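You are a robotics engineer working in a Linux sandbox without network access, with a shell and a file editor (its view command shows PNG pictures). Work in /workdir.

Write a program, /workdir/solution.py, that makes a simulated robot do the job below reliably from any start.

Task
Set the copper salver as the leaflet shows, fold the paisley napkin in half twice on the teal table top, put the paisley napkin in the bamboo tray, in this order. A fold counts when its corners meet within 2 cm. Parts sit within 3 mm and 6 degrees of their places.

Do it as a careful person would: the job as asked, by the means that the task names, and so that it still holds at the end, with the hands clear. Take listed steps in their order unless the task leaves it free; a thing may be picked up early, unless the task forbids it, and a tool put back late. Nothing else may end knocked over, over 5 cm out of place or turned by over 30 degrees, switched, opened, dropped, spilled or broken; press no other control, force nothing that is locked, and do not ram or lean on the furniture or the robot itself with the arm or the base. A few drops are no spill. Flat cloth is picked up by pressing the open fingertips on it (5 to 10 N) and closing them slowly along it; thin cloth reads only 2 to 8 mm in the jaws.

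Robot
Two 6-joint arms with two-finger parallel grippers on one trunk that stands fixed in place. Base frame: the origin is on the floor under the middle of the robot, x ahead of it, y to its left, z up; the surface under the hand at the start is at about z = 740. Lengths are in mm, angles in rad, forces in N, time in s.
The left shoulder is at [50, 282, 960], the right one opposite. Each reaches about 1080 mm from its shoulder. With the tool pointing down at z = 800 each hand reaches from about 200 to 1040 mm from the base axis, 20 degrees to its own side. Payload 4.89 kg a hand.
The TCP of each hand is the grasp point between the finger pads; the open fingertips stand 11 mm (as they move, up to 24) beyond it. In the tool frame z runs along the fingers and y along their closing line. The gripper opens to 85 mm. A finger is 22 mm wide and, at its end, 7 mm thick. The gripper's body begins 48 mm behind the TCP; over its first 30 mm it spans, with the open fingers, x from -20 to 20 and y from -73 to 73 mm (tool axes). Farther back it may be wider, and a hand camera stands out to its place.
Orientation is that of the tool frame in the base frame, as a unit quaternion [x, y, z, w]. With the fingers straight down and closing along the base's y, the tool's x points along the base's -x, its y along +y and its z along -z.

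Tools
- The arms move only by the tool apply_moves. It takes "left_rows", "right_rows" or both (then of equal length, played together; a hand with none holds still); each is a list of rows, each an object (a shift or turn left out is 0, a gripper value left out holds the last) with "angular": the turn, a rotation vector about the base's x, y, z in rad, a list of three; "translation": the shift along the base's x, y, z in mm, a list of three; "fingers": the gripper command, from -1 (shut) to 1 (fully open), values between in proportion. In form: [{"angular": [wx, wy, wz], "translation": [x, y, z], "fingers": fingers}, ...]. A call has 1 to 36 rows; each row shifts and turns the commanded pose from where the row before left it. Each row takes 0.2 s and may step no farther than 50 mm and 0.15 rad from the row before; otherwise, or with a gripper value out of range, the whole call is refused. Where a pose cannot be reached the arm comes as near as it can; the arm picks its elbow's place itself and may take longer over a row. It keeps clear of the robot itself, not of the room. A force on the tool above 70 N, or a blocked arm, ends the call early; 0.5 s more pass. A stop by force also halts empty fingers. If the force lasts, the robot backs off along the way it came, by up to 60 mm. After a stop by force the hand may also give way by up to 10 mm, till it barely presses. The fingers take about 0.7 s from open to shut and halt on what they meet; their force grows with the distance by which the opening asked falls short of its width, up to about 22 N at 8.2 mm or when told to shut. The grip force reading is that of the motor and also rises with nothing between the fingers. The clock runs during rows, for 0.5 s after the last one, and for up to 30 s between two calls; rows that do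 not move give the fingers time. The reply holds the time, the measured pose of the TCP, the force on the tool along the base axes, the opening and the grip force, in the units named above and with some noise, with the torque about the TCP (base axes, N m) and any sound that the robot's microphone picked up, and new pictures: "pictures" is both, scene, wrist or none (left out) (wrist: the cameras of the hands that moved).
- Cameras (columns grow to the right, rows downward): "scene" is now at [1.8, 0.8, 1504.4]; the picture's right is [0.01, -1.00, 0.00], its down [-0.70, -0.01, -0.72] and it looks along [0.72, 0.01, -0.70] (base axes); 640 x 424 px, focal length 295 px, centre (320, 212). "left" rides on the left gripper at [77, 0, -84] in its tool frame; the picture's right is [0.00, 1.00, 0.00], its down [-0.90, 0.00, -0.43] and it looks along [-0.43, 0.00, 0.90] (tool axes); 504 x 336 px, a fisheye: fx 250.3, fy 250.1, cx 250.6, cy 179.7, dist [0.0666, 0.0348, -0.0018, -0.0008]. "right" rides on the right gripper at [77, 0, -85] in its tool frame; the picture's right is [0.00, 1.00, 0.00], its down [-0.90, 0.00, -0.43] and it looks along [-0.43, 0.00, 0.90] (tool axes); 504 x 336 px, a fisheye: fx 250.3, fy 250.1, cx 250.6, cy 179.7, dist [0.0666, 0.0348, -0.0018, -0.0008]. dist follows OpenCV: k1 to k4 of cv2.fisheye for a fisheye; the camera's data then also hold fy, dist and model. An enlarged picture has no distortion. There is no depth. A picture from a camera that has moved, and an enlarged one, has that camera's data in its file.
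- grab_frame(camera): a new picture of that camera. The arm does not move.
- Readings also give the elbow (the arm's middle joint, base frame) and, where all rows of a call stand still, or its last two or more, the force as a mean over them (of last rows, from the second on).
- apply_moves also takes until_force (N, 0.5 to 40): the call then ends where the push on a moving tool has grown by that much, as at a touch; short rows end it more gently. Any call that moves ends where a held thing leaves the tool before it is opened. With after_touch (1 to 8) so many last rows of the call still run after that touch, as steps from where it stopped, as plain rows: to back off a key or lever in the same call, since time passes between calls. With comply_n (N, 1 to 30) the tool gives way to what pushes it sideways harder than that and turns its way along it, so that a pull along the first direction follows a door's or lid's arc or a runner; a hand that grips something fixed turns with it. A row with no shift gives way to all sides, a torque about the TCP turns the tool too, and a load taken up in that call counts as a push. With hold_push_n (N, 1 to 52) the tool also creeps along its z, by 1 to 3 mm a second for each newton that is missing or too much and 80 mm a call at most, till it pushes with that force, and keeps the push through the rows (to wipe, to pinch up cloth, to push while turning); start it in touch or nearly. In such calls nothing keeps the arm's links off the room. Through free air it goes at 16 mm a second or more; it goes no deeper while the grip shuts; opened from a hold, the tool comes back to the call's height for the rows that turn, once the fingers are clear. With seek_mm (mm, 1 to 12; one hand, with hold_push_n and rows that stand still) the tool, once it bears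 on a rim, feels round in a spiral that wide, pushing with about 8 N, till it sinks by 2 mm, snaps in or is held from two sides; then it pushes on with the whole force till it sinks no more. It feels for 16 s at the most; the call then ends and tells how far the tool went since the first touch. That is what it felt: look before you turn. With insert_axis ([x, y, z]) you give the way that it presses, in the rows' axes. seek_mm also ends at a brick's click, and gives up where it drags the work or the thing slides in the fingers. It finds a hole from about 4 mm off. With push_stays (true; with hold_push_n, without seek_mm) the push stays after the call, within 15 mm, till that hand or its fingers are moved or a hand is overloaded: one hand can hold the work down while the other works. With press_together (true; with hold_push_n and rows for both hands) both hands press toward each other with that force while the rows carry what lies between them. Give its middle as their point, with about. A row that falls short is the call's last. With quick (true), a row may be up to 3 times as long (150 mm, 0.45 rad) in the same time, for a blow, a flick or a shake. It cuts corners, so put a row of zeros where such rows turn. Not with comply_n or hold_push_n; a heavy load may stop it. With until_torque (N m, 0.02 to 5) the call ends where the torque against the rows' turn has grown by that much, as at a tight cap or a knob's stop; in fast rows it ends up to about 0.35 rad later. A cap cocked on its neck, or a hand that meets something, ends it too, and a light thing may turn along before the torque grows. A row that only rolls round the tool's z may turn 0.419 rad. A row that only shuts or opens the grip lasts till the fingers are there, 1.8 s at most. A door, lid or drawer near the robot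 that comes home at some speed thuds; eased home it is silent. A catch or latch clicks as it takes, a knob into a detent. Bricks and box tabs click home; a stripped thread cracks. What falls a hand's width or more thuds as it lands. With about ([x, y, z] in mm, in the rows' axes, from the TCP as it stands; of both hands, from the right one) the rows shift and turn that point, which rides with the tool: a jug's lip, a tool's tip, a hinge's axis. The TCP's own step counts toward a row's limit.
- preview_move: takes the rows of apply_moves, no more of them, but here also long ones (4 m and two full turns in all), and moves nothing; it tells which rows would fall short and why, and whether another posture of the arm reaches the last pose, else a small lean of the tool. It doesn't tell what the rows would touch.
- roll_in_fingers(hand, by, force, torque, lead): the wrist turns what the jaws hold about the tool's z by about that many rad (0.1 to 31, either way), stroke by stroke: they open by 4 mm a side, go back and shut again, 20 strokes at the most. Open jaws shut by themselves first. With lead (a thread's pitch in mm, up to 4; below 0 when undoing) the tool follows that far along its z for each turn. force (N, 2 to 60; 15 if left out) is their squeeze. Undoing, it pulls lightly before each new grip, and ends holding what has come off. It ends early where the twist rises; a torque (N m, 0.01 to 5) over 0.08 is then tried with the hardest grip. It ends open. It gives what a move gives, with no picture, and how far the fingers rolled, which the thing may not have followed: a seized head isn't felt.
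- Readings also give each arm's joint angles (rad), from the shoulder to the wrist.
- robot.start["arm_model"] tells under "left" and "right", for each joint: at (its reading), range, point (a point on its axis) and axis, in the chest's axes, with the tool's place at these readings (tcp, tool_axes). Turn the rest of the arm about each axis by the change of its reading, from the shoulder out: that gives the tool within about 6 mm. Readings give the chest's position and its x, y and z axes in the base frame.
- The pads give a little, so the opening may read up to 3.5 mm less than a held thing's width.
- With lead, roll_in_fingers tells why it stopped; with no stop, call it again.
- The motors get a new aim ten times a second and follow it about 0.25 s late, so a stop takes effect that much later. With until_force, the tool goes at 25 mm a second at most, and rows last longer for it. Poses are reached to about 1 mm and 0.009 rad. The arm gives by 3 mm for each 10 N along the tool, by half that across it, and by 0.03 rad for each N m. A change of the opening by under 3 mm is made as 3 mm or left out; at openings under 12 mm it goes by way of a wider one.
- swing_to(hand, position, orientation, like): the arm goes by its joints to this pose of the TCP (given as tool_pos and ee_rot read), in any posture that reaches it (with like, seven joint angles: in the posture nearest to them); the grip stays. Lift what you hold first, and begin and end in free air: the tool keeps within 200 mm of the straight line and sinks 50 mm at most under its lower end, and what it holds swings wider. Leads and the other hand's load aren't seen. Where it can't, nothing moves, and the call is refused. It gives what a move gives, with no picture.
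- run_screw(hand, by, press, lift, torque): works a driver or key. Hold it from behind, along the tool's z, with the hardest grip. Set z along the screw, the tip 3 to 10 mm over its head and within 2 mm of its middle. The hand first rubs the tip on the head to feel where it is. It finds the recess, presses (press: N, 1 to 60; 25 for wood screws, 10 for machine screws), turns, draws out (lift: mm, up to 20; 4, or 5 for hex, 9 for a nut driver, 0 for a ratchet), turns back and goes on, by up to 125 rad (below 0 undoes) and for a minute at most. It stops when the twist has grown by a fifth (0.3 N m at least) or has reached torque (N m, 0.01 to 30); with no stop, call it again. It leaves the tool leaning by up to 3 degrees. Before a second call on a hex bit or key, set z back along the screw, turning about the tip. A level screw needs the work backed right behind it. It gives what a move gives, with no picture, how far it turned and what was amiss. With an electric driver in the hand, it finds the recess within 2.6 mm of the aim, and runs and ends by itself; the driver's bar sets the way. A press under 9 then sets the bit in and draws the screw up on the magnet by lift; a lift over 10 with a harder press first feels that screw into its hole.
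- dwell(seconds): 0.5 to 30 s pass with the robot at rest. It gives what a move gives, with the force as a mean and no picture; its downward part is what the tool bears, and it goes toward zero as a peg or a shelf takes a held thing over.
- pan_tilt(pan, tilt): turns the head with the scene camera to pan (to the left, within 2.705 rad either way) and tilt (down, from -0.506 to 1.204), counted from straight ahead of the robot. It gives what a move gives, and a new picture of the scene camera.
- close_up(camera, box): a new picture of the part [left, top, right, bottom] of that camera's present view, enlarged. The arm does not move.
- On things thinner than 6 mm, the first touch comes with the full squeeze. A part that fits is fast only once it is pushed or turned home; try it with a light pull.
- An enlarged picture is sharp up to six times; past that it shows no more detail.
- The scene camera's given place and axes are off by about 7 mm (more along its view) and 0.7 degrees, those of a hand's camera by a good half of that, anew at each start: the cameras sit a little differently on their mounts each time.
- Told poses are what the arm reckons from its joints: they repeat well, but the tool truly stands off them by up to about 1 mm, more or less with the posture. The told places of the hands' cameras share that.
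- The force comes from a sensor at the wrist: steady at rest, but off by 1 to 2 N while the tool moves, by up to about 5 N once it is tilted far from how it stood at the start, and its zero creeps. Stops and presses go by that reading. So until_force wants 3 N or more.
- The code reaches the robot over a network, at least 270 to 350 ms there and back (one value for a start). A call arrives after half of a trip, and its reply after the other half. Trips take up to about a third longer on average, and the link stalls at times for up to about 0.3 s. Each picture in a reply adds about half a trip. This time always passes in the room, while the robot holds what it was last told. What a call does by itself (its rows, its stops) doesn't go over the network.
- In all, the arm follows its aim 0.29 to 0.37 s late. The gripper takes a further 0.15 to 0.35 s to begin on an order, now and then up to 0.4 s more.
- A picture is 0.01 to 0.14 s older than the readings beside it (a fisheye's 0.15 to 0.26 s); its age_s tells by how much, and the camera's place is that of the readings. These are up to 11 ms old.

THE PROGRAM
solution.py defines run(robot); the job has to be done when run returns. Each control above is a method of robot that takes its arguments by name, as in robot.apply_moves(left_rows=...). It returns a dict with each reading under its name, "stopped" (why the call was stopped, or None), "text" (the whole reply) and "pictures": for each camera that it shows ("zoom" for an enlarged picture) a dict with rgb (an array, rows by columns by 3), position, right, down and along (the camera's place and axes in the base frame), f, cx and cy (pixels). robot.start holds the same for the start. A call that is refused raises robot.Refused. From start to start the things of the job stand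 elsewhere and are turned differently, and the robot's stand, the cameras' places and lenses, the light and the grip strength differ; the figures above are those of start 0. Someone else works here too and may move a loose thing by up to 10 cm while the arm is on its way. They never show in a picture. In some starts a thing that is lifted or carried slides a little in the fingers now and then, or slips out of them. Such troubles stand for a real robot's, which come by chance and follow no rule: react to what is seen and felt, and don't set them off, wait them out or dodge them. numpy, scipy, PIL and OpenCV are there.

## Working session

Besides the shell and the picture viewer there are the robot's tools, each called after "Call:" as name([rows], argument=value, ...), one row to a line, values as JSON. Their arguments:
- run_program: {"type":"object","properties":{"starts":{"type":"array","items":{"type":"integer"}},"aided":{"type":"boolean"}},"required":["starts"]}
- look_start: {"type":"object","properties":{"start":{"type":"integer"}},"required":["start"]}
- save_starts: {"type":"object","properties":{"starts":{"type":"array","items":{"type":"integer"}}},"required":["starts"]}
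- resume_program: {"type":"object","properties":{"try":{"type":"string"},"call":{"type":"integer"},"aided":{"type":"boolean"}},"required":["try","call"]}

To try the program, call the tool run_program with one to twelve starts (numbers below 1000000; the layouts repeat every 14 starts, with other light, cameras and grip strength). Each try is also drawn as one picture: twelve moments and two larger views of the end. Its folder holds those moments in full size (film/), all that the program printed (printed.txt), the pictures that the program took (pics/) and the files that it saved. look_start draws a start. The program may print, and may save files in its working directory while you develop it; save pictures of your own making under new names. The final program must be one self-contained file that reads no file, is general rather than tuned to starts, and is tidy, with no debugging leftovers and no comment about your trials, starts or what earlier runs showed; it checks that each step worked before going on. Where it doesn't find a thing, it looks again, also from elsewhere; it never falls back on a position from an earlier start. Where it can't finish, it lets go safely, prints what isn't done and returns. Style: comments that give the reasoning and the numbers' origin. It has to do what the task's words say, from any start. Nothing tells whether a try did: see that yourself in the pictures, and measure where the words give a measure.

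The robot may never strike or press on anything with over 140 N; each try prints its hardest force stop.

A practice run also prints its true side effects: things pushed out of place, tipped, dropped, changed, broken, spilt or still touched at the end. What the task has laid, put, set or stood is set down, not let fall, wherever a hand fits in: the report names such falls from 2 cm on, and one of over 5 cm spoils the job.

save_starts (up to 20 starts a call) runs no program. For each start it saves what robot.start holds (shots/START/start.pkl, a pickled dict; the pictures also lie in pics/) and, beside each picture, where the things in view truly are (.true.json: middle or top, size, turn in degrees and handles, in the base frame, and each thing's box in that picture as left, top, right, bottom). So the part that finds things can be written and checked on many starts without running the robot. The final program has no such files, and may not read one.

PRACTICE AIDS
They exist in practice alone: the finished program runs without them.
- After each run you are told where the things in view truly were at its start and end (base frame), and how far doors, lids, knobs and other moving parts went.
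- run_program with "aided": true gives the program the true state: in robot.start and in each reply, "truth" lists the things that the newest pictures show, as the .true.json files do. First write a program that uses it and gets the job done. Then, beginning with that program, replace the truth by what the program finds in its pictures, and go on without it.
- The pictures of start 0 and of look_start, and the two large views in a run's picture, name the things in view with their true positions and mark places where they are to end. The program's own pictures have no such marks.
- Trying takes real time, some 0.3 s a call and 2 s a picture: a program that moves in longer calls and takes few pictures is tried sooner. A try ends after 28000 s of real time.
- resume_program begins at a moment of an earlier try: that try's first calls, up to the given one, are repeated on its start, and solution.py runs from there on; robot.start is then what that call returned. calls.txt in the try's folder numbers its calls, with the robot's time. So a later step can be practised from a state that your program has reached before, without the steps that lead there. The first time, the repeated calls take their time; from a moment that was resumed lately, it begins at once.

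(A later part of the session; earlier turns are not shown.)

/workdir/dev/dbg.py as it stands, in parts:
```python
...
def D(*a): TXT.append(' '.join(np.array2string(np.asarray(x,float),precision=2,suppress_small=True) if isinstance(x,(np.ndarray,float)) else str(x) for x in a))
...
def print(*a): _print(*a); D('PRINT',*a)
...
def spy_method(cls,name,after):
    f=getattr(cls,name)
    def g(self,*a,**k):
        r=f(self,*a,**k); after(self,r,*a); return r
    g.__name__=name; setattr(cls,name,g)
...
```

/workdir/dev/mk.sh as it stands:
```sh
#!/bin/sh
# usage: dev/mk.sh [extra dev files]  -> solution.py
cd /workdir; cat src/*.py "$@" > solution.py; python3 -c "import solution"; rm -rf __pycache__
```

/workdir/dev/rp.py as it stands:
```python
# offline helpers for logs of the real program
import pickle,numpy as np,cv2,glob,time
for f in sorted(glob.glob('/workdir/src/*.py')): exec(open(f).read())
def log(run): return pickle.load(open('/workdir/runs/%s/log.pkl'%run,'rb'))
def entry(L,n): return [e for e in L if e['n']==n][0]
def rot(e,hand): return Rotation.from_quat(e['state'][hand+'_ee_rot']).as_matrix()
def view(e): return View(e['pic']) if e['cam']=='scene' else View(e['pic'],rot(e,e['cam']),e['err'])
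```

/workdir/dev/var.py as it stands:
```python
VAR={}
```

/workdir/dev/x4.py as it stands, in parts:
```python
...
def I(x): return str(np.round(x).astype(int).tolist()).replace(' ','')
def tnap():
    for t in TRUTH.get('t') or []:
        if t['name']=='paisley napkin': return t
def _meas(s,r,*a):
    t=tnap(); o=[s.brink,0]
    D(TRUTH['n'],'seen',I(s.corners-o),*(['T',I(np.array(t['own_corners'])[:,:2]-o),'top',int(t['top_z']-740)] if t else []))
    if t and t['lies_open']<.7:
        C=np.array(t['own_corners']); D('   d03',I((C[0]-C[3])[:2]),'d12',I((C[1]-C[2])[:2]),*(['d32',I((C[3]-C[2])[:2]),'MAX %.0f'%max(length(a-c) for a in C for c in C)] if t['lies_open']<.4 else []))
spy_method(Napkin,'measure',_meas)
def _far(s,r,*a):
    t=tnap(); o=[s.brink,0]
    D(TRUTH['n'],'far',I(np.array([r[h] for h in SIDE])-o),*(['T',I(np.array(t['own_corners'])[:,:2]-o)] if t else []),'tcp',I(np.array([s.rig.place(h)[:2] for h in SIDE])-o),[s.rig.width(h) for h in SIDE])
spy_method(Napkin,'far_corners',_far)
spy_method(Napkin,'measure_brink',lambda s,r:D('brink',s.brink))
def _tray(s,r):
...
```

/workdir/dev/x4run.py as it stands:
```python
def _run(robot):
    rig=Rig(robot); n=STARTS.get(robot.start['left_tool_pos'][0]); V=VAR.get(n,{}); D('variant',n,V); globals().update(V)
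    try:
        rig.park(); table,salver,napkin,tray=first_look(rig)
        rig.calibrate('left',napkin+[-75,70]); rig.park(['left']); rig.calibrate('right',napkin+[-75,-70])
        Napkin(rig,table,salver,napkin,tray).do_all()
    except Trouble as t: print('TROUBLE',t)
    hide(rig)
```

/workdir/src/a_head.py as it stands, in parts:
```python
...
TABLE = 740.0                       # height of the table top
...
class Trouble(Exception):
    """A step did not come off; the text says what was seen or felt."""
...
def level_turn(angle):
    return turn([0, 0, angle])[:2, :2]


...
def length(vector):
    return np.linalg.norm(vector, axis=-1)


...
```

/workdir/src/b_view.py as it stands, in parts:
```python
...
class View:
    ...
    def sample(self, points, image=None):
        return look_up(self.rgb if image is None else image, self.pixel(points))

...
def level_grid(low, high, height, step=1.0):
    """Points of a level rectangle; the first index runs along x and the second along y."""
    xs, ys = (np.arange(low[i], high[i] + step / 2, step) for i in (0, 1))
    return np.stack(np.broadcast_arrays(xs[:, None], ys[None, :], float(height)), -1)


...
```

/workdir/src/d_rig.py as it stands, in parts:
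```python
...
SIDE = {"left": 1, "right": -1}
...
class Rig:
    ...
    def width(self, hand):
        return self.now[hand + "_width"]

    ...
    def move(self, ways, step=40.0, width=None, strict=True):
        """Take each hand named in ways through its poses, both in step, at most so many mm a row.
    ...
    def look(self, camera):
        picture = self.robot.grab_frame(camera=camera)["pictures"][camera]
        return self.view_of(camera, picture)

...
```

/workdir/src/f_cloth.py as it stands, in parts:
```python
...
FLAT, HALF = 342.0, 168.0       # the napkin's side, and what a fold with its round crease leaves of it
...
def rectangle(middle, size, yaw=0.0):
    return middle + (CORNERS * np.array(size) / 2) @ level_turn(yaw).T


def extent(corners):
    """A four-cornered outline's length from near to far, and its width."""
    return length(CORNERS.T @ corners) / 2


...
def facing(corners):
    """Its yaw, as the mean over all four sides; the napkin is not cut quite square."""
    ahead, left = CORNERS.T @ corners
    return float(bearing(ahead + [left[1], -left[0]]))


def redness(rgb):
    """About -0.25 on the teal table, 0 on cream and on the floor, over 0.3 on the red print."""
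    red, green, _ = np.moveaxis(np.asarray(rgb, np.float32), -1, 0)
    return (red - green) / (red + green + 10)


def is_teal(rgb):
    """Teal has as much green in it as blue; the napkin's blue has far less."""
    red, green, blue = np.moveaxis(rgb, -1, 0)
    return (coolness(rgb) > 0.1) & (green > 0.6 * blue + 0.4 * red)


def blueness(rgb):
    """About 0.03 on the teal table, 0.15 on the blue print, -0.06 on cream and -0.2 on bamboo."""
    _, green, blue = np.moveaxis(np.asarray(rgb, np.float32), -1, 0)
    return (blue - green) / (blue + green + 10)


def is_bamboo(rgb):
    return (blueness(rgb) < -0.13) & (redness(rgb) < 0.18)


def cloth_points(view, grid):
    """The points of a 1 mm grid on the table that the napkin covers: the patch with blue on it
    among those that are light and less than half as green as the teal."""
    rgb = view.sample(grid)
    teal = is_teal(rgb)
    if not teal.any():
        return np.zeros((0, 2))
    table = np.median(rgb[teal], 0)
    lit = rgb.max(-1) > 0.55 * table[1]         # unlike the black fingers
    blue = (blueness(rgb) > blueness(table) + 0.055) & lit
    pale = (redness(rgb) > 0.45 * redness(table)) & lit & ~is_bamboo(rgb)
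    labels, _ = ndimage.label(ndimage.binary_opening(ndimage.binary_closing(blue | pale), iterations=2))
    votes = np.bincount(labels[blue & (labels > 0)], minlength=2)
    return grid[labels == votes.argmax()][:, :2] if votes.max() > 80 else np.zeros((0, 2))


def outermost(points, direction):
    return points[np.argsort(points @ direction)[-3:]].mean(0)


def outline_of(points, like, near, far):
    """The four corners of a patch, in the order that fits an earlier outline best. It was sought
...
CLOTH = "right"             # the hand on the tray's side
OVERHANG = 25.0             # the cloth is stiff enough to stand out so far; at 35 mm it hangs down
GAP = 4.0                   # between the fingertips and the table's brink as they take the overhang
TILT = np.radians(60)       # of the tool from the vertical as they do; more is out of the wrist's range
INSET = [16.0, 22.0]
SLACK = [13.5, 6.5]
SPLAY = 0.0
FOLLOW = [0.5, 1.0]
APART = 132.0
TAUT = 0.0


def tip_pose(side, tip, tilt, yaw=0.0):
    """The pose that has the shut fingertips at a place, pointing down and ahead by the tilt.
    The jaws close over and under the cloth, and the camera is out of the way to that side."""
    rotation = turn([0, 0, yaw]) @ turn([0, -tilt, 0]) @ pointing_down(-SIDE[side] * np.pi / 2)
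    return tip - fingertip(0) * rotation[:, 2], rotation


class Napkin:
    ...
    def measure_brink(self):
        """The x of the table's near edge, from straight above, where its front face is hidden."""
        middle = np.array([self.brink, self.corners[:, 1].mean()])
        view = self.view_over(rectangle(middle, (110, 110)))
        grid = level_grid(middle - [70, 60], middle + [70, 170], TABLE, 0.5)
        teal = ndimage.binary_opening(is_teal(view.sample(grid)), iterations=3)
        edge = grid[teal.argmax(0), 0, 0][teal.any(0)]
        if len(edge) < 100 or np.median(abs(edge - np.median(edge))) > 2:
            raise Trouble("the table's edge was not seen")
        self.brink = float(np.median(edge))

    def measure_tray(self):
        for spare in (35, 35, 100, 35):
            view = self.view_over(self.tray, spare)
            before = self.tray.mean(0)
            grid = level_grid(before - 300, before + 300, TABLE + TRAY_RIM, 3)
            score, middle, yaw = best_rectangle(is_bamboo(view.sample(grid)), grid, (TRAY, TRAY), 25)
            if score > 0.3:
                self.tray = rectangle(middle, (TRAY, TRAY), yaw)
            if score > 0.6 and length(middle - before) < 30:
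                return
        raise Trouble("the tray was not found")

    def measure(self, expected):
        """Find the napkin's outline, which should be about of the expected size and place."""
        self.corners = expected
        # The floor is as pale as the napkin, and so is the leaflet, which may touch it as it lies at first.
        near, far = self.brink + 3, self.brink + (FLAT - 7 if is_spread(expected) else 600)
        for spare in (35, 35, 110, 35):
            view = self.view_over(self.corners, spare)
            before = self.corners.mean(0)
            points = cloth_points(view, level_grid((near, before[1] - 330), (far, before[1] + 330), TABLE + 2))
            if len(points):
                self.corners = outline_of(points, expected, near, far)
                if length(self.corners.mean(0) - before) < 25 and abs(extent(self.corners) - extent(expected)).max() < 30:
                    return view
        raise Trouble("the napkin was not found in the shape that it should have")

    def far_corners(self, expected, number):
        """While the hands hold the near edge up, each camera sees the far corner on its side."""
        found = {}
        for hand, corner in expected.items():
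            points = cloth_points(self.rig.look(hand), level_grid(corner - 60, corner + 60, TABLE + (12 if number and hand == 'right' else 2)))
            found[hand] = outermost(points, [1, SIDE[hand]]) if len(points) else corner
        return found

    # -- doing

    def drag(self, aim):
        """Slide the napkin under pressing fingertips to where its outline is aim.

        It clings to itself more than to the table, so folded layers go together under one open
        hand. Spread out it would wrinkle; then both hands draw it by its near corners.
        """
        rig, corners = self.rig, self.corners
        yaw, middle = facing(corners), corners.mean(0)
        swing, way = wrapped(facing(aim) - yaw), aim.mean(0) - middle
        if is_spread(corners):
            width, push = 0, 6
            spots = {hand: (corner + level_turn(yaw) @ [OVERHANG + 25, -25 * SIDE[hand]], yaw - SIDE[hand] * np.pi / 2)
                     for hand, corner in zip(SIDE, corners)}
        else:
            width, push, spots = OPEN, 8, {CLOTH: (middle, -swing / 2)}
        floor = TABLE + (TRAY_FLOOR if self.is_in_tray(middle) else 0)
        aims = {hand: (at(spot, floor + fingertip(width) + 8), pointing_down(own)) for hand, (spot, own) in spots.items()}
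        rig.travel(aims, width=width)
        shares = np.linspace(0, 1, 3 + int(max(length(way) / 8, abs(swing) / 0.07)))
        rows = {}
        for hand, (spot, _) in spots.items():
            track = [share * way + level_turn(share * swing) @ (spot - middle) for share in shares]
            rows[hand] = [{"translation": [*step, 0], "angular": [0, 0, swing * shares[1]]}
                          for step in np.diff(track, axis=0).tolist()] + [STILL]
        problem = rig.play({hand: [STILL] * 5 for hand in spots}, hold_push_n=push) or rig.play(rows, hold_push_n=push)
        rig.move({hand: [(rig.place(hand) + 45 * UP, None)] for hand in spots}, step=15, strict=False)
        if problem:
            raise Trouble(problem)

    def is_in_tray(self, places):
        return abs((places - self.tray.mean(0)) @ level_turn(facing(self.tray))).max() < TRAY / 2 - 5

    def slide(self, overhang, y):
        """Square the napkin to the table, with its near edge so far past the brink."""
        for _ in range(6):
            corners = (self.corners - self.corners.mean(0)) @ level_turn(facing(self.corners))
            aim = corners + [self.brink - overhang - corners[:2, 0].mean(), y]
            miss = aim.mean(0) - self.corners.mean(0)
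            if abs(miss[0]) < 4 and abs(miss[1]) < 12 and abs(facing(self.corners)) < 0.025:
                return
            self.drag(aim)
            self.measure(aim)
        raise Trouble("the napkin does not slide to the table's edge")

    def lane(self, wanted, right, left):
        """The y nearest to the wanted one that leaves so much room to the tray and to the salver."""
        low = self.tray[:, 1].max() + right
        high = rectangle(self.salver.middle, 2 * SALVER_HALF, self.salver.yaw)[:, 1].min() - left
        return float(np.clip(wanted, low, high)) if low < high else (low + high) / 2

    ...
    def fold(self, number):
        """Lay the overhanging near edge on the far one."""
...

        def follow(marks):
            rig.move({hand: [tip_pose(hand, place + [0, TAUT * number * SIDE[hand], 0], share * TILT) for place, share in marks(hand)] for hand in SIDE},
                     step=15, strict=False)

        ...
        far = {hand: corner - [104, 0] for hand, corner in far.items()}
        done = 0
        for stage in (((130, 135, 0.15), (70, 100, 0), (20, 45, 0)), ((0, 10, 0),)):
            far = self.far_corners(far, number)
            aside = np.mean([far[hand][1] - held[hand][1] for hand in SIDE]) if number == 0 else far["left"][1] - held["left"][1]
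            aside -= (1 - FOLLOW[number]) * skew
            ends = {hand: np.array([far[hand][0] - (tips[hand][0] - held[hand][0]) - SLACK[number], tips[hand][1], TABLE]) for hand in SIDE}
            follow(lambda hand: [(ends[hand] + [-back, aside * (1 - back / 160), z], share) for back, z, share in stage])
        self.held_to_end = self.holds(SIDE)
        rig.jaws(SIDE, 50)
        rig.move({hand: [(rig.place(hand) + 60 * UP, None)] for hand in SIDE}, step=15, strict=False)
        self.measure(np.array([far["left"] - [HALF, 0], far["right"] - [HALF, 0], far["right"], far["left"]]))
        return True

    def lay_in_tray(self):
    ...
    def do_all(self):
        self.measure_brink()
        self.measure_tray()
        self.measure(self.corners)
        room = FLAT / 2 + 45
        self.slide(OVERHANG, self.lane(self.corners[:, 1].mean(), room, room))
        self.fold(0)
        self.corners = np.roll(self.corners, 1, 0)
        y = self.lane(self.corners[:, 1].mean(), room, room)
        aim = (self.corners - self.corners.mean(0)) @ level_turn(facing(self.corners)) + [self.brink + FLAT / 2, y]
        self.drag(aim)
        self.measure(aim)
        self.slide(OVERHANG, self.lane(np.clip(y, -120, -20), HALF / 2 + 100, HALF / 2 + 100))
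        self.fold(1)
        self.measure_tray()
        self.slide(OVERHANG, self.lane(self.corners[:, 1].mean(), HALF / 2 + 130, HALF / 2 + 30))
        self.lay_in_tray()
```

View /workdir/m0.png

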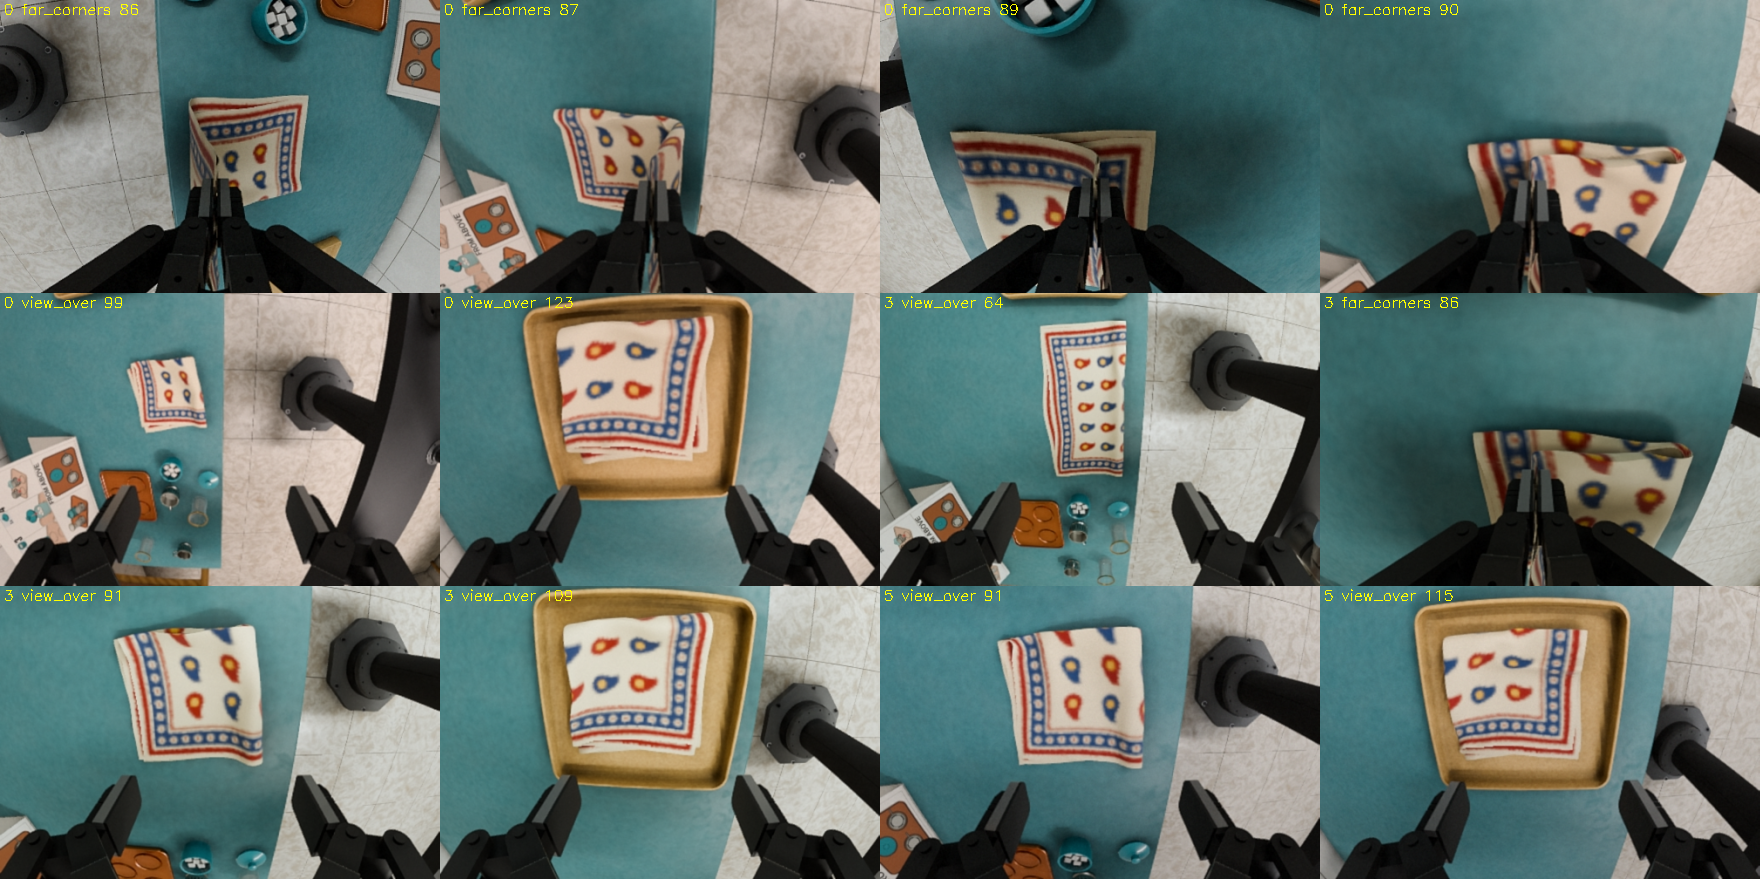

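```bash
cd /workdir; cat > /tmp/s6.py <<'E'
exec(open('/workdir/dev/rp.py').read())
np.set_printoptions(precision=2,suppress=True,linewidth=200)
L=log('025_start0'); e=entry(L,89); v=view(e); p=v.sample(np.array([[796,-34,742.],[790,-33,742],[820,-20,742]])); print(p,blueness(p),redness(p))
for n in (93,95,97,99):
    P=cloth_points(view(entry(L,n)),level_grid((592,-450),(1190,200),742)); print(n,outline_of(P,rectangle(np.array([720,-120]),(168,168)),592,1190).round().ravel())
E
python3 /tmp/s6.py
```

```text
[[116. 103.  75.]
 [105.  94.  66.]
 [ 34.  64.  66.]] [-0.15 -0.16  0.01] [ 0.06  0.05 -0.28]Traceback (most recent call last):
  File "/tmp/s6.py", line 5, in <module>
    P=cloth_points(view(entry(L,n)),level_grid((592,-450),(1190,200),742)); print(n,outline_of(P,rectangle(np.array([720,-120]),(168,168)),592,1190).round().ravel())
                        ~~~~~^^^^^
  File "<string>", line 5, in entry
IndexError: list index out of range
```

```bash
cd /workdir; sed -i 's/for n in (93,95,97,99)/for n in [e["n"] for e in L if 90<e["n"]<100]/' /tmp/s6.py; python3 /tmp/s6.py
```

```text
[[116. 103.  75.]
 [105.  94.  66.]
 [ 34.  64.  66.]] [-0.15 -0.16  0.01] [ 0.06  0.05 -0.28]
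95 [ 611.   28.  655. -219.  810. -210.  790.  -30.]
97 [ 617.   31.  655. -218.  813. -204.  790.  -30.]
99 [ 629.  -42.  658. -217.  814. -203.  791.  -29.]
```

```bash
cd /workdir; cat > /tmp/s7.py <<'E'
exec(open('/workdir/dev/rp.py').read())
np.set_printoptions(precision=2,suppress=True,linewidth=200)
L=log('025_start0'); ims=[]
for n in (95,97):
    g=level_grid((592,-330),(900,100),742); v=view(entry(L,n)); P=cloth_points(v,g); rgb=v.sample(g); im=rgb.astype(np.uint8).copy(); m=np.zeros(im.shape[:2],np.uint8); I=np.round(P-g[0,0,:2]).astype(int); m[I[:,0],I[:,1]]=1
    im[(m>0)&~ndimage.binary_erosion(m)]=(0,255,0); ims.append(im[::-1,::-1,::-1]); ims.append(np.dstack([np.clip(redness(rgb)*500+170,0,255).astype(np.uint8)[::-1,::-1]]*3))
    print(np.median(rgb[is_teal(rgb)],0),v.sample(np.array([[615,10,742.],[620,-10,742],[620,-100,742],[700,-50,742]])))
cv2.imwrite('m0.png',np.hstack(ims))
E
python3 /tmp/s7.py
```

```text
[ 75. 120. 122.] [[111. 141. 142.]
 [122. 147. 147.]
 [105. 131. 132.]
 [209. 188. 168.]]
[ 77. 122. 124.] [[109. 140. 141.]
 [120. 146. 146.]
 [ 98. 127. 128.]
 [201. 181. 160.]]
```

View /workdir/m0.png

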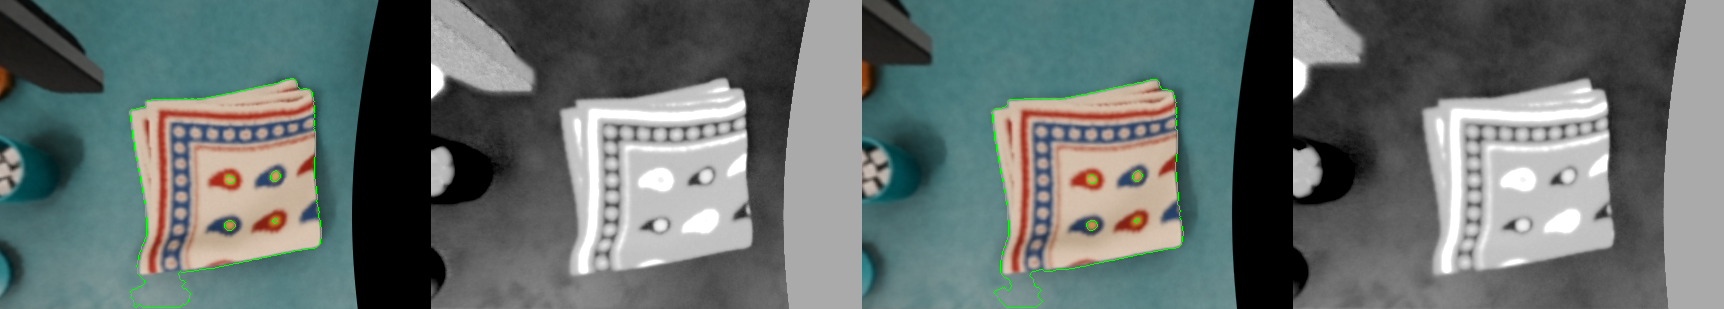

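```bash
cd /workdir; python3 - <<'E'
p='/workdir/src/f_cloth.py'; s=open(p).read()
a=s.index('def cloth_points'); b=s.index('def outermost')
s=s[:a]+'''def within(corners, places, margin=0.0):
    """Which places lie in a rectangular outline, widened by the margin."""
    local = (places[..., :2] - corners.mean(0)) @ level_turn(facing(corners))
    return (abs(local) < extent(corners) / 2 + margin).all(-1)


def cloth_points(view, grid, tray):
    """The points of a 1 mm grid on the table that the napkin covers: the pale patch with blue on it.

    Glare takes half of the colour out of the teal, so pale is what lies within a third of the way
    from the napkin's own cream to the teal. In shade cream is as yellow as bamboo, so that is
    ruled out only where the tray is.
    """
    rgb, nothing = view.sample(grid), np.zeros((0, 2))
    teal = is_teal(rgb)
    if not teal.any():
        return nothing
    table = np.median(rgb[teal], 0)
    lit = rgb.max(-1) > 0.55 * table[1]         # unlike the black fingers
    blue = ndimage.binary_opening((blueness(rgb) > blueness(table) + 0.055) & lit & (redness(rgb) > -0.4))
    if blue.sum() < 80:
        return nothing
    ground = rgb[ndimage.binary_dilation(blue, iterations=6)]
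    cream = np.median(ground[ground[:, 1] >= np.percentile(ground[:, 1], 85)], 0)
    pale = (redness(rgb) > 0.7 * redness(cream) + 0.3 * redness(table)) & lit & ~(is_bamboo(rgb) & within(tray, grid, 25))
    labels, _ = ndimage.label(ndimage.binary_opening(ndimage.binary_closing(blue | pale, iterations=2), iterations=2))
    votes = np.bincount(labels[blue & (labels > 0)], minlength=2)
    return grid[labels == votes.argmax()][:, :2] if votes.max() > 80 else nothing


'''+s[b:]
s=s.replace("(far, before[1] + 330), TABLE + 2))","(far, before[1] + 330), TABLE + 2), self.tray)")
a=s.index("        teal = ndimage.binary_opening(is_teal(view.sample(grid)), iterations=3)"); b=s.index("    def measure_tray")
s=s[:a]+'''        profile = np.median(redness(view.sample(grid)), 1)
        teal = profile < np.median(profile[:20]) - 0.08
        if teal.sum() < 8:
            raise Trouble("the table's edge was not seen")
        self.brink = float(grid[teal.argmax(), 0, 0])

'''+s[b:]
a=s.index("    def far_corners"); b=s.index("    # -- doing")
s=s[:a]+'''    def far_corner(self, hand, expected, height):
        """While a hand holds the near edge up, its camera sees the far corner on its side.
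        The reckoning is good to 1 cm, so what seems to lie much further off is something else."""
        grid = level_grid(expected - 60, expected + 60, TABLE + height)
        points = cloth_points(self.rig.look(hand), grid, self.tray)
        corner = outermost(points, [1, SIDE[hand]]) if len(points) else expected
        return corner if length(corner - expected) < 30 else expected

'''+s[b:]
a=s.index("    def is_in_tray"); b=s.index("    def slide")
s=s[:a]+s[b:]
s=s.replace("self.is_in_tray(middle)","within(self.tray, middle)")
a=s.index("    def slide"); b=s.index("    def lane")
s=s[:a]+'''    def squared(self, near, y):
        """The outline as it would lie square to the table, with its nearest corner at that x."""
        corners = (self.corners - self.corners.mean(0)) @ level_turn(facing(self.corners))
        return corners + [near - corners[:2, 0].min(), y]

    def turn_left(self, quarters, y):
        self.corners = np.roll(self.corners, quarters, 0)
        aim = self.squared(self.brink + 10, y)
        self.drag(aim)
        self.measure(aim)

    def slide(self, y):
        """Square the napkin to the table, with its near edge past the brink."""
        for _ in range(6):
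            aim = self.squared(self.brink - OVERHANG, y)
            miss = aim - self.corners
            if abs(miss[:2, 0]).max() < 5 and miss[:2, 0].max() < 2.5 and abs(miss[:, 1].mean()) < 12 and abs(facing(self.corners)) < 0.025:
                return
            self.drag(aim)
            self.measure(aim)
        raise Trouble("the napkin does not slide to the table's edge")

'''+s[b:]
a=s.index("        def follow(marks)"); b=s.index("        self.held_to_end")
s=s[:a]+'''        def follow(places, marks):
            rig.move({hand: [tip_pose(hand, places[hand] + [x, y, z], share * TILT) for x, y, z, share in marks]
                      for hand in SIDE}, step=15, strict=False)

        follow(tips, [(-10, 0, 25, 0.85), (-28, 0, 70, 0.6), (-47, 0, 125, 0.45), (23, 0, 150, 0.3)])
        far = {hand: self.far_corner(hand, far[hand] - [106, 0], 12 if number and hand == "right" else 2) for hand in SIDE}
        misses = [far[hand][1] - held[hand][1] for hand in SIDE]
        aside = (misses[0] if number else np.mean(misses)) + ASIDE[number]
        ends = {hand: tips[hand] + [far[hand][0] - 2 * tips[hand][0] + held[hand][0] - SLACK[number][hand], 0, 1] for hand in SIDE}
        follow(ends, [(-back, aside * (1 - back / 160), z, share) for back, z, share in ((130, 135, 0.15), (70, 100, 0), (20, 45, 0), (0, 10, 0))])
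'''+s[b:]
s=s.replace('''SLACK = [13.5, 6.5]
SPLAY = 0.0
FOLLOW = [0.5, 1.0]
''','''SLACK = [{"left": 17, "right": 12}, {"left": 13, "right": 15}]
ASIDE = [0.0, 0.0]
ROUND = 2
''').replace("TAUT = 0.0\n","").replace("OVERHANG = 25.0","OVERHANG = 24.0")
a=s.index("        self.slide(OVERHANG, self.lane(self.corners[:, 1].mean(), room, room))")
s=s[:a]+'''        y = self.lane(self.corners[:, 1].mean(), room, room)
        self.slide(y)
        self.fold(0)
        self.turn_left(1, y)
        y = self.lane(np.clip(y, -120, -20), HALF / 2 + 100, HALF / 2 + 100)
        self.slide(y)
        self.fold(1)
        self.measure_tray()
        y = self.lane(y, HALF / 2 + 130, HALF / 2 + 30)
        if ROUND:
            self.turn_left(ROUND, y)
        self.slide(y)
        self.lay_in_tray()
'''
open(p,'w').write(s)
p='/workdir/dev/x4.py'; s=open(p).read()
a=s.index("def _far"); b=s.index("spy_method(Napkin,'measure_brink'")
s=s[:a]+'''def _far(s,r,h,e,z):
    t=tnap(); o=[s.brink,0]
    D(TRUTH['n'],'far',h[0],I(r-o),'exp',I(r-e),*(['T',I(np.array(t['own_corners'])[:,:2]-o)] if t and h=='right' else []),s.rig.width(h))
spy_method(Napkin,'far_corner',_far)
'''+s[b:]
s=s.replace("if t and t['lies_open']<.7:","if t and t['lies_open']<.7 and sys._getframe(2).f_code.co_name!='slide':")
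open(p,'w').write(s)
E
cat > /tmp/s8.py <<'E'
exec(open('/workdir/dev/rp.py').read())
import os,re
for d in sorted(glob.glob('runs/025_start*')):
    L=log(os.path.basename(d)); b=640 if d[-1]=='3' else 589; tr=None; out=[]
    for e in L:
        T={t['name']:t for t in e['truth'] or []}
        if 'guest basket' in T and tr is None: tr=rectangle(np.array(T['guest basket']['top'][:2]),(245,245),np.radians(T['guest basket']['yaw']+90))
        if 'brink' in e['tag']:
            g=level_grid((b-70,T['paisley napkin']['centre'][1]-60),(b+70,T['paisley napkin']['centre'][1]+170),740,.5); p=np.median(redness(view(e).sample(g)),1); out.append('brink %.1f'%g[(p<np.median(p[:20])-.08).argmax(),0,0])
        if 'measure/view' in e['tag']:
            c=T['paisley napkin']['centre']; C=np.array(T['paisley napkin']['own_corners'])[:,:2]; lo=T['paisley napkin']['lies_open']; far=b+(335 if lo>.9 else 600)
            P=cloth_points(view(e),level_grid((b+3,c[1]-330),(far,c[1]+330),742),tr); o=outline_of(P,rectangle(np.array(c[:2]),(342,342) if lo>.9 else (168,168) if lo<.4 else (168,342) if np.ptp(C[:,1])>300 else (342,168)),b+3,far)
            out.append('%d:%dx%d'%(e['n'],*extent(o)))
        if 'far_c' in e['tag']:
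            C=np.array(T['paisley napkin']['own_corners'])[:,:2]; h=e['cam']; two=T['paisley napkin']['lies_open']<.45 or np.ptp(C[:,1])<100
            if two and h=='right': continue
            c=max(C[1],C[2],key=lambda c:c.sum()) if two else C[3 if h=='left' else 2]
            P=cloth_points(view(e),level_grid(c-60,c+60,742),tr); out.append('%d:%s'%(e['n'],(outermost(P,[1,SIDE[h]])-c).round().astype(int) if len(P) else None))
    print(d,*out)
E
python3 /tmp/s8.py; echo "VAR={2:dict(ROUND=0),9:dict(ROUND=0),13:dict(ROUND=1)}" > dev/var.py; dev/mk.sh dev/dbg.py dev/var.py dev/x4.py dev/x4run.py
```

```text
runs/025_start0 brink 588.0 41:341x334 47:341x339 53:[-1 -1] 54:[-3  2] 56:None 57:None 62:164x343 68:339x163 74:341x164 80:341x165 86:[-2 -1] 89:None 95:158x179 97:157x177 99:159x170 107:167x166 113:167x165 123:183x160
runs/025_start3 brink 639.5 43:341x336 49:341x340 55:[-5  0] 56:[-1  2] 58:[-2  0] 59:[-1  1] 64:162x345 70:340x162 76:341x163 82:[-5 -1] 85:None 91:168x170 99:167x164 109:165x176
runs/025_start5 brink 590.0 41:341x335 43:341x335 49:341x341 55:[-1 -4] 56:[0 2] 58:[-1 -2] 59:None 64:161x344 70:339x163 76:341x164 82:[-2 -3] 85:None 91:169x173 99:167x175 105:167x174 115:170x172
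runs/025_start8 brink 588.0 43:341x334 49:341x339 55:[57 57] 56:[-3  2] 58:[ 0 -1] 59:[-1  2] 64:154x352 66:165x341 68:154x352 70:155x352
```

```bash
cd /workdir; sed -i 's/0.7 \* redness(cream) + 0.3 \* redness(table)/0.6 * redness(cream) + 0.4 * redness(table)/; s/within a third of the way/less than 40 % of the way/' src/f_cloth.py; python3 /tmp/s8.py; dev/mk.sh dev/dbg.py dev/var.py dev/x4.py dev/x4run.py
```

```text
runs/025_start0 brink 588.0 41:341x336 47:341x340 53:[-1  0] 54:[-3  1] 56:None 57:None 62:165x345 68:340x164 74:341x166 80:341x166 86:[-2  0] 89:None 95:159x180 97:162x173 99:159x172 107:167x167 113:167x167 123:183x160
runs/025_start3 brink 639.5 43:341x338 49:341x340 55:[-4  0] 56:[0 2] 58:[-2  0] 59:[0 2] 64:164x346 70:340x163 76:341x164 82:[-5  0] 85:None 91:169x171 99:167x166 109:165x176
runs/025_start5 brink 590.0 41:341x336 43:341x336 49:341x341 55:[-1 -2] 56:[1 3] 58:[-1 -2] 59:None 64:163x344 70:339x164 76:341x165 82:[-1 -3] 85:None 91:170x174 99:167x175 105:167x175 115:170x172
runs/025_start8 brink 588.0 43:341x335 49:341x340 55:[57 57] 56:[-3  1] 58:[ 0 -1] 59:[-1  2] 64:156x353 66:166x343 68:156x353 70:156x354
```

Call:
run_program(starts=[1,2,4,9,10,13], aided=true)

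```text
start 1: the program ran to its end; ended at 189 s after 79 calls; force stops 0; side effects: none; picture: runs/026_start1/film.png
truly, at the start (base frame, mm): glass holder middle [898.0, 386.0, 760.0], turned 142.0 degrees; guest glass middle [674.0, 375.0, 780.0], turned -159.0 degrees; glass holder middle [738.0, 134.0, 760.0], turned 89.0 degrees; guest glass middle [645.0, 181.0, 780.0], turned 70.0 degrees; sugar pot middle [747.0, 46.0, 760.0], turned -88.0 degrees; sugar pot lid middle [646.0, 69.0, 755.0], turned -104.0 degrees; paisley napkin middle [814.0, -178.0, 740.0], its own corners [[626.0, -13.0, 741.0], [652.0, -355.0, 741.0], [993.0, -336.0, 741.0], [966.0, 5.0, 741.0]], 100% lying open; teal table top top [963.0, -150.0, 740.0], turned -90.0 degrees; guest basket top [765.0, -528.0, 745.0], turned -79.0 degrees; copper salver middle [878.0, 180.0, 746.0], turned -90.0 degrees; bamboo tray middle [765.0, -528.0, 754.0], turned -79.0 degrees
truly, at the end (base frame, mm): glass holder middle [738.0, 134.0, 760.0], turned 89.0 degrees; guest glass middle [645.0, 181.0, 780.0], turned 70.0 degrees; sugar pot middle [747.0, 46.0, 760.0], turned -88.0 degrees; sugar pot lid middle [646.0, 69.0, 755.0], turned -104.0 degrees; paisley napkin middle [744.0, -168.0, 740.0], its own corners [[567.0, 7.0, 737.0], [573.0, -336.0, 737.0], [913.0, -336.0, 741.0], [905.0, 6.0, 741.0]], 100% lying open; teal table top top [963.0, -150.0, 740.0], turned -90.0 degrees; guest basket top [765.0, -528.0, 745.0], turned -79.0 degrees
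TROUBLE the napkin does not slide to the table's edge

start 2: the program ran to its end; ended at 183 s after 81 calls; force stops 0; side effects: none; picture: runs/026_start2/film.png
truly, at the start (base frame, mm): glass holder middle [760.0, 402.0, 760.0], turned 39.0 degrees; guest glass middle [638.0, 257.0, 780.0], turned 109.0 degrees; glass holder middle [730.0, 264.0, 760.0], turned 115.0 degrees; guest glass middle [718.0, 495.0, 780.0], turned 66.0 degrees; sugar pot middle [729.0, 101.0, 760.0], turned -82.0 degrees; sugar pot lid middle [637.0, 122.0, 755.0], turned -25.0 degrees; paisley napkin middle [826.0, -108.0, 740.0], its own corners [[644.0, 64.0, 741.0], [658.0, -280.0, 741.0], [999.0, -272.0, 741.0], [985.0, 71.0, 741.0]], 100% lying open; teal table top top [963.0, -100.0, 740.0], turned -90.0 degrees; guest basket top [911.0, -446.0, 745.0], turned -105.0 degrees; copper salver middle [878.0, 230.0, 746.0], turned -90.0 degrees
truly, at the end (base frame, mm): guest glass middle [638.0, 257.0, 780.0], turned 109.0 degrees; glass holder middle [730.0, 264.0, 760.0], turned 115.0 degrees; sugar pot middle [729.0, 101.0, 760.0], turned -82.0 degrees; sugar pot lid middle [637.0, 122.0, 755.0], turned -25.0 degrees; paisley napkin middle [742.0, -82.0, 740.0], its own corners [[568.0, 95.0, 737.0], [571.0, -249.0, 734.0], [911.0, -250.0, 741.0], [902.0, 93.0, 741.0]], 100% lying open; teal table top top [963.0, -100.0, 740.0], turned -90.0 degrees; guest basket top [911.0, -446.0, 745.0], turned -105.0 degrees
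TROUBLE the napkin does not slide to the table's edge

start 4: the program ran to its end; ended at 311 s after 116 calls; force stops 0; side effects: none; picture: runs/026_start4/film.png
truly, at the start (base frame, mm): glass holder middle [809.0, 417.0, 760.0], turned -174.0 degrees; guest glass middle [634.0, 338.0, 780.0], turned -35.0 degrees; glass holder middle [749.0, 235.0, 760.0], turned 101.0 degrees; guest glass middle [668.0, 218.0, 780.0], turned -112.0 degrees; sugar pot middle [744.0, 107.0, 760.0], turned 123.0 degrees; sugar pot lid middle [642.0, 70.0, 755.0], turned -75.0 degrees; paisley napkin middle [855.0, -157.0, 740.0], its own corners [[676.0, 18.0, 741.0], [684.0, -325.0, 741.0], [1025.0, -325.0, 741.0], [1018.0, 19.0, 741.0]], 100% lying open; teal table top top [963.0, -150.0, 740.0], turned -90.0 degrees; guest basket top [893.0, -513.0, 745.0], turned -103.0 degrees; copper salver middle [878.0, 180.0, 746.0], turned -90.0 degrees
truly, at the end (base frame, mm): glass holder middle [749.0, 235.0, 760.0], turned 101.0 degrees; guest glass middle [668.0, 218.0, 780.0], turned -112.0 degrees; sugar pot middle [744.0, 107.0, 760.0], turned 123.0 degrees; sugar pot lid middle [642.0, 70.0, 755.0], turned -75.0 degrees; paisley napkin middle [894.0, -527.0, 750.0], its own corners [[950.0, -627.0, 748.0], [949.0, -624.0, 747.0], [954.0, -627.0, 746.0], [955.0, -619.0, 749.0]], 27% lying open; teal table top top [963.0, -150.0, 740.0], turned -90.0 degrees

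start 9: the program ran to its end; ended at 250 s after 103 calls; force stops 0; side effects: none; picture: runs/026_start9/film.png
truly, at the start (base frame, mm): glass holder middle [867.0, 338.0, 760.0], turned 56.0 degrees; guest glass middle [669.0, 267.0, 780.0], turned -84.0 degrees; glass holder middle [750.0, 181.0, 760.0], turned 92.0 degrees; guest glass middle [653.0, 358.0, 780.0], turned 156.0 degrees; sugar pot middle [649.0, 180.0, 760.0], turned -82.0 degrees; sugar pot lid middle [650.0, 65.0, 755.0], turned 54.0 degrees; paisley napkin middle [851.0, -175.0, 740.0], its own corners [[683.0, 11.0, 741.0], [670.0, -333.0, 741.0], [1011.0, -353.0, 741.0], [1024.0, -9.0, 741.0]], 100% lying open; teal table top top [963.0, -150.0, 740.0], turned -90.0 degrees; guest basket top [839.0, -517.0, 745.0], turned -94.0 degrees; copper salver middle [878.0, 180.0, 746.0], turned -90.0 degrees
truly, at the end (base frame, mm): glass holder middle [750.0, 181.0, 760.0], turned 92.0 degrees; sugar pot middle [649.0, 180.0, 760.0], turned -82.0 degrees; sugar pot lid middle [650.0, 65.0, 755.0], turned 54.0 degrees; paisley napkin middle [840.0, -531.0, 750.0], its own corners [[761.0, -440.0, 748.0], [764.0, -446.0, 747.0], [759.0, -446.0, 746.0], [765.0, -460.0, 749.0]], 26% lying open; teal table top top [963.0, -150.0, 740.0], turned -90.0 degrees

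start 10: the program ran to its end; ended at 274 s after 110 calls; force stops 0; side effects: none; picture: runs/026_start10/film.png
truly, at the start (base frame, mm): glass holder middle [786.0, 558.0, 760.0], turned -169.0 degrees; guest glass middle [700.0, 456.0, 780.0], turned 104.0 degrees; glass holder middle [771.0, 351.0, 760.0], turned 91.0 degrees; guest glass middle [687.0, 372.0, 780.0], turned -85.0 degrees; sugar pot middle [767.0, 257.0, 760.0], turned 94.0 degrees; sugar pot lid middle [681.0, 287.0, 755.0], turned -115.0 degrees; paisley napkin middle [880.0, 20.0, 740.0], its own corners [[705.0, 199.0, 741.0], [705.0, -144.0, 741.0], [1046.0, -151.0, 741.0], [1046.0, 192.0, 741.0]], 100% lying open; teal table top top [1013.0, 50.0, 740.0], turned -90.0 degrees; guest basket top [913.0, -329.0, 745.0], turned -79.0 degrees; copper salver middle [928.0, 380.0, 746.0], turned -90.0 degrees
truly, at the end (base frame, mm): glass holder middle [771.0, 351.0, 760.0], turned 91.0 degrees; guest glass middle [687.0, 372.0, 780.0], turned -85.0 degrees; sugar pot middle [767.0, 257.0, 760.0], turned 94.0 degrees; sugar pot lid middle [681.0, 287.0, 755.0], turned -115.0 degrees; paisley napkin middle [922.0, -339.0, 749.0], its own corners [[1017.0, -408.0, 748.0], [1015.0, -405.0, 747.0], [1021.0, -402.0, 746.0], [1013.0, -394.0, 750.0]], 27% lying open; teal table top top [1013.0, 50.0, 740.0], turned -90.0 degrees

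start 13: the program ran to its end; ended at 182 s after 81 calls; force stops 0; side effects: none; picture: runs/026_start13/film.png
truly, at the start (base frame, mm): glass holder middle [893.0, 524.0, 760.0], turned 155.0 degrees; guest glass middle [688.0, 351.0, 780.0], turned -88.0 degrees; glass holder middle [792.0, 409.0, 760.0], turned 171.0 degrees; guest glass middle [730.0, 264.0, 780.0], turned 105.0 degrees; sugar pot middle [788.0, 170.0, 760.0], turned -106.0 degrees; sugar pot lid middle [697.0, 166.0, 755.0], turned -118.0 degrees; paisley napkin middle [889.0, -87.0, 740.0], its own corners [[711.0, 89.0, 741.0], [717.0, -254.0, 741.0], [1058.0, -255.0, 741.0], [1052.0, 88.0, 741.0]], 100% lying open; teal table top top [1013.0, -50.0, 740.0], turned -90.0 degrees; guest basket top [930.0, -466.0, 745.0], turned -95.0 degrees
truly, at the end (base frame, mm): guest glass middle [688.0, 351.0, 780.0], turned -88.0 degrees; glass holder middle [792.0, 409.0, 760.0], turned 171.0 degrees; guest glass middle [730.0, 264.0, 780.0], turned 105.0 degrees; sugar pot middle [788.0, 170.0, 760.0], turned -106.0 degrees; sugar pot lid middle [697.0, 166.0, 755.0], turned -118.0 degrees; paisley napkin middle [792.0, -88.0, 740.0], its own corners [[617.0, 87.0, 735.0], [621.0, -256.0, 734.0], [962.0, -256.0, 741.0], [954.0, 88.0, 741.0]], 100% lying open; teal table top top [1013.0, -50.0, 740.0], turned -90.0 degrees; guest basket top [930.0, -466.0, 745.0], turned -95.0 degrees
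TROUBLE the napkin does not slide to the table's edge
```

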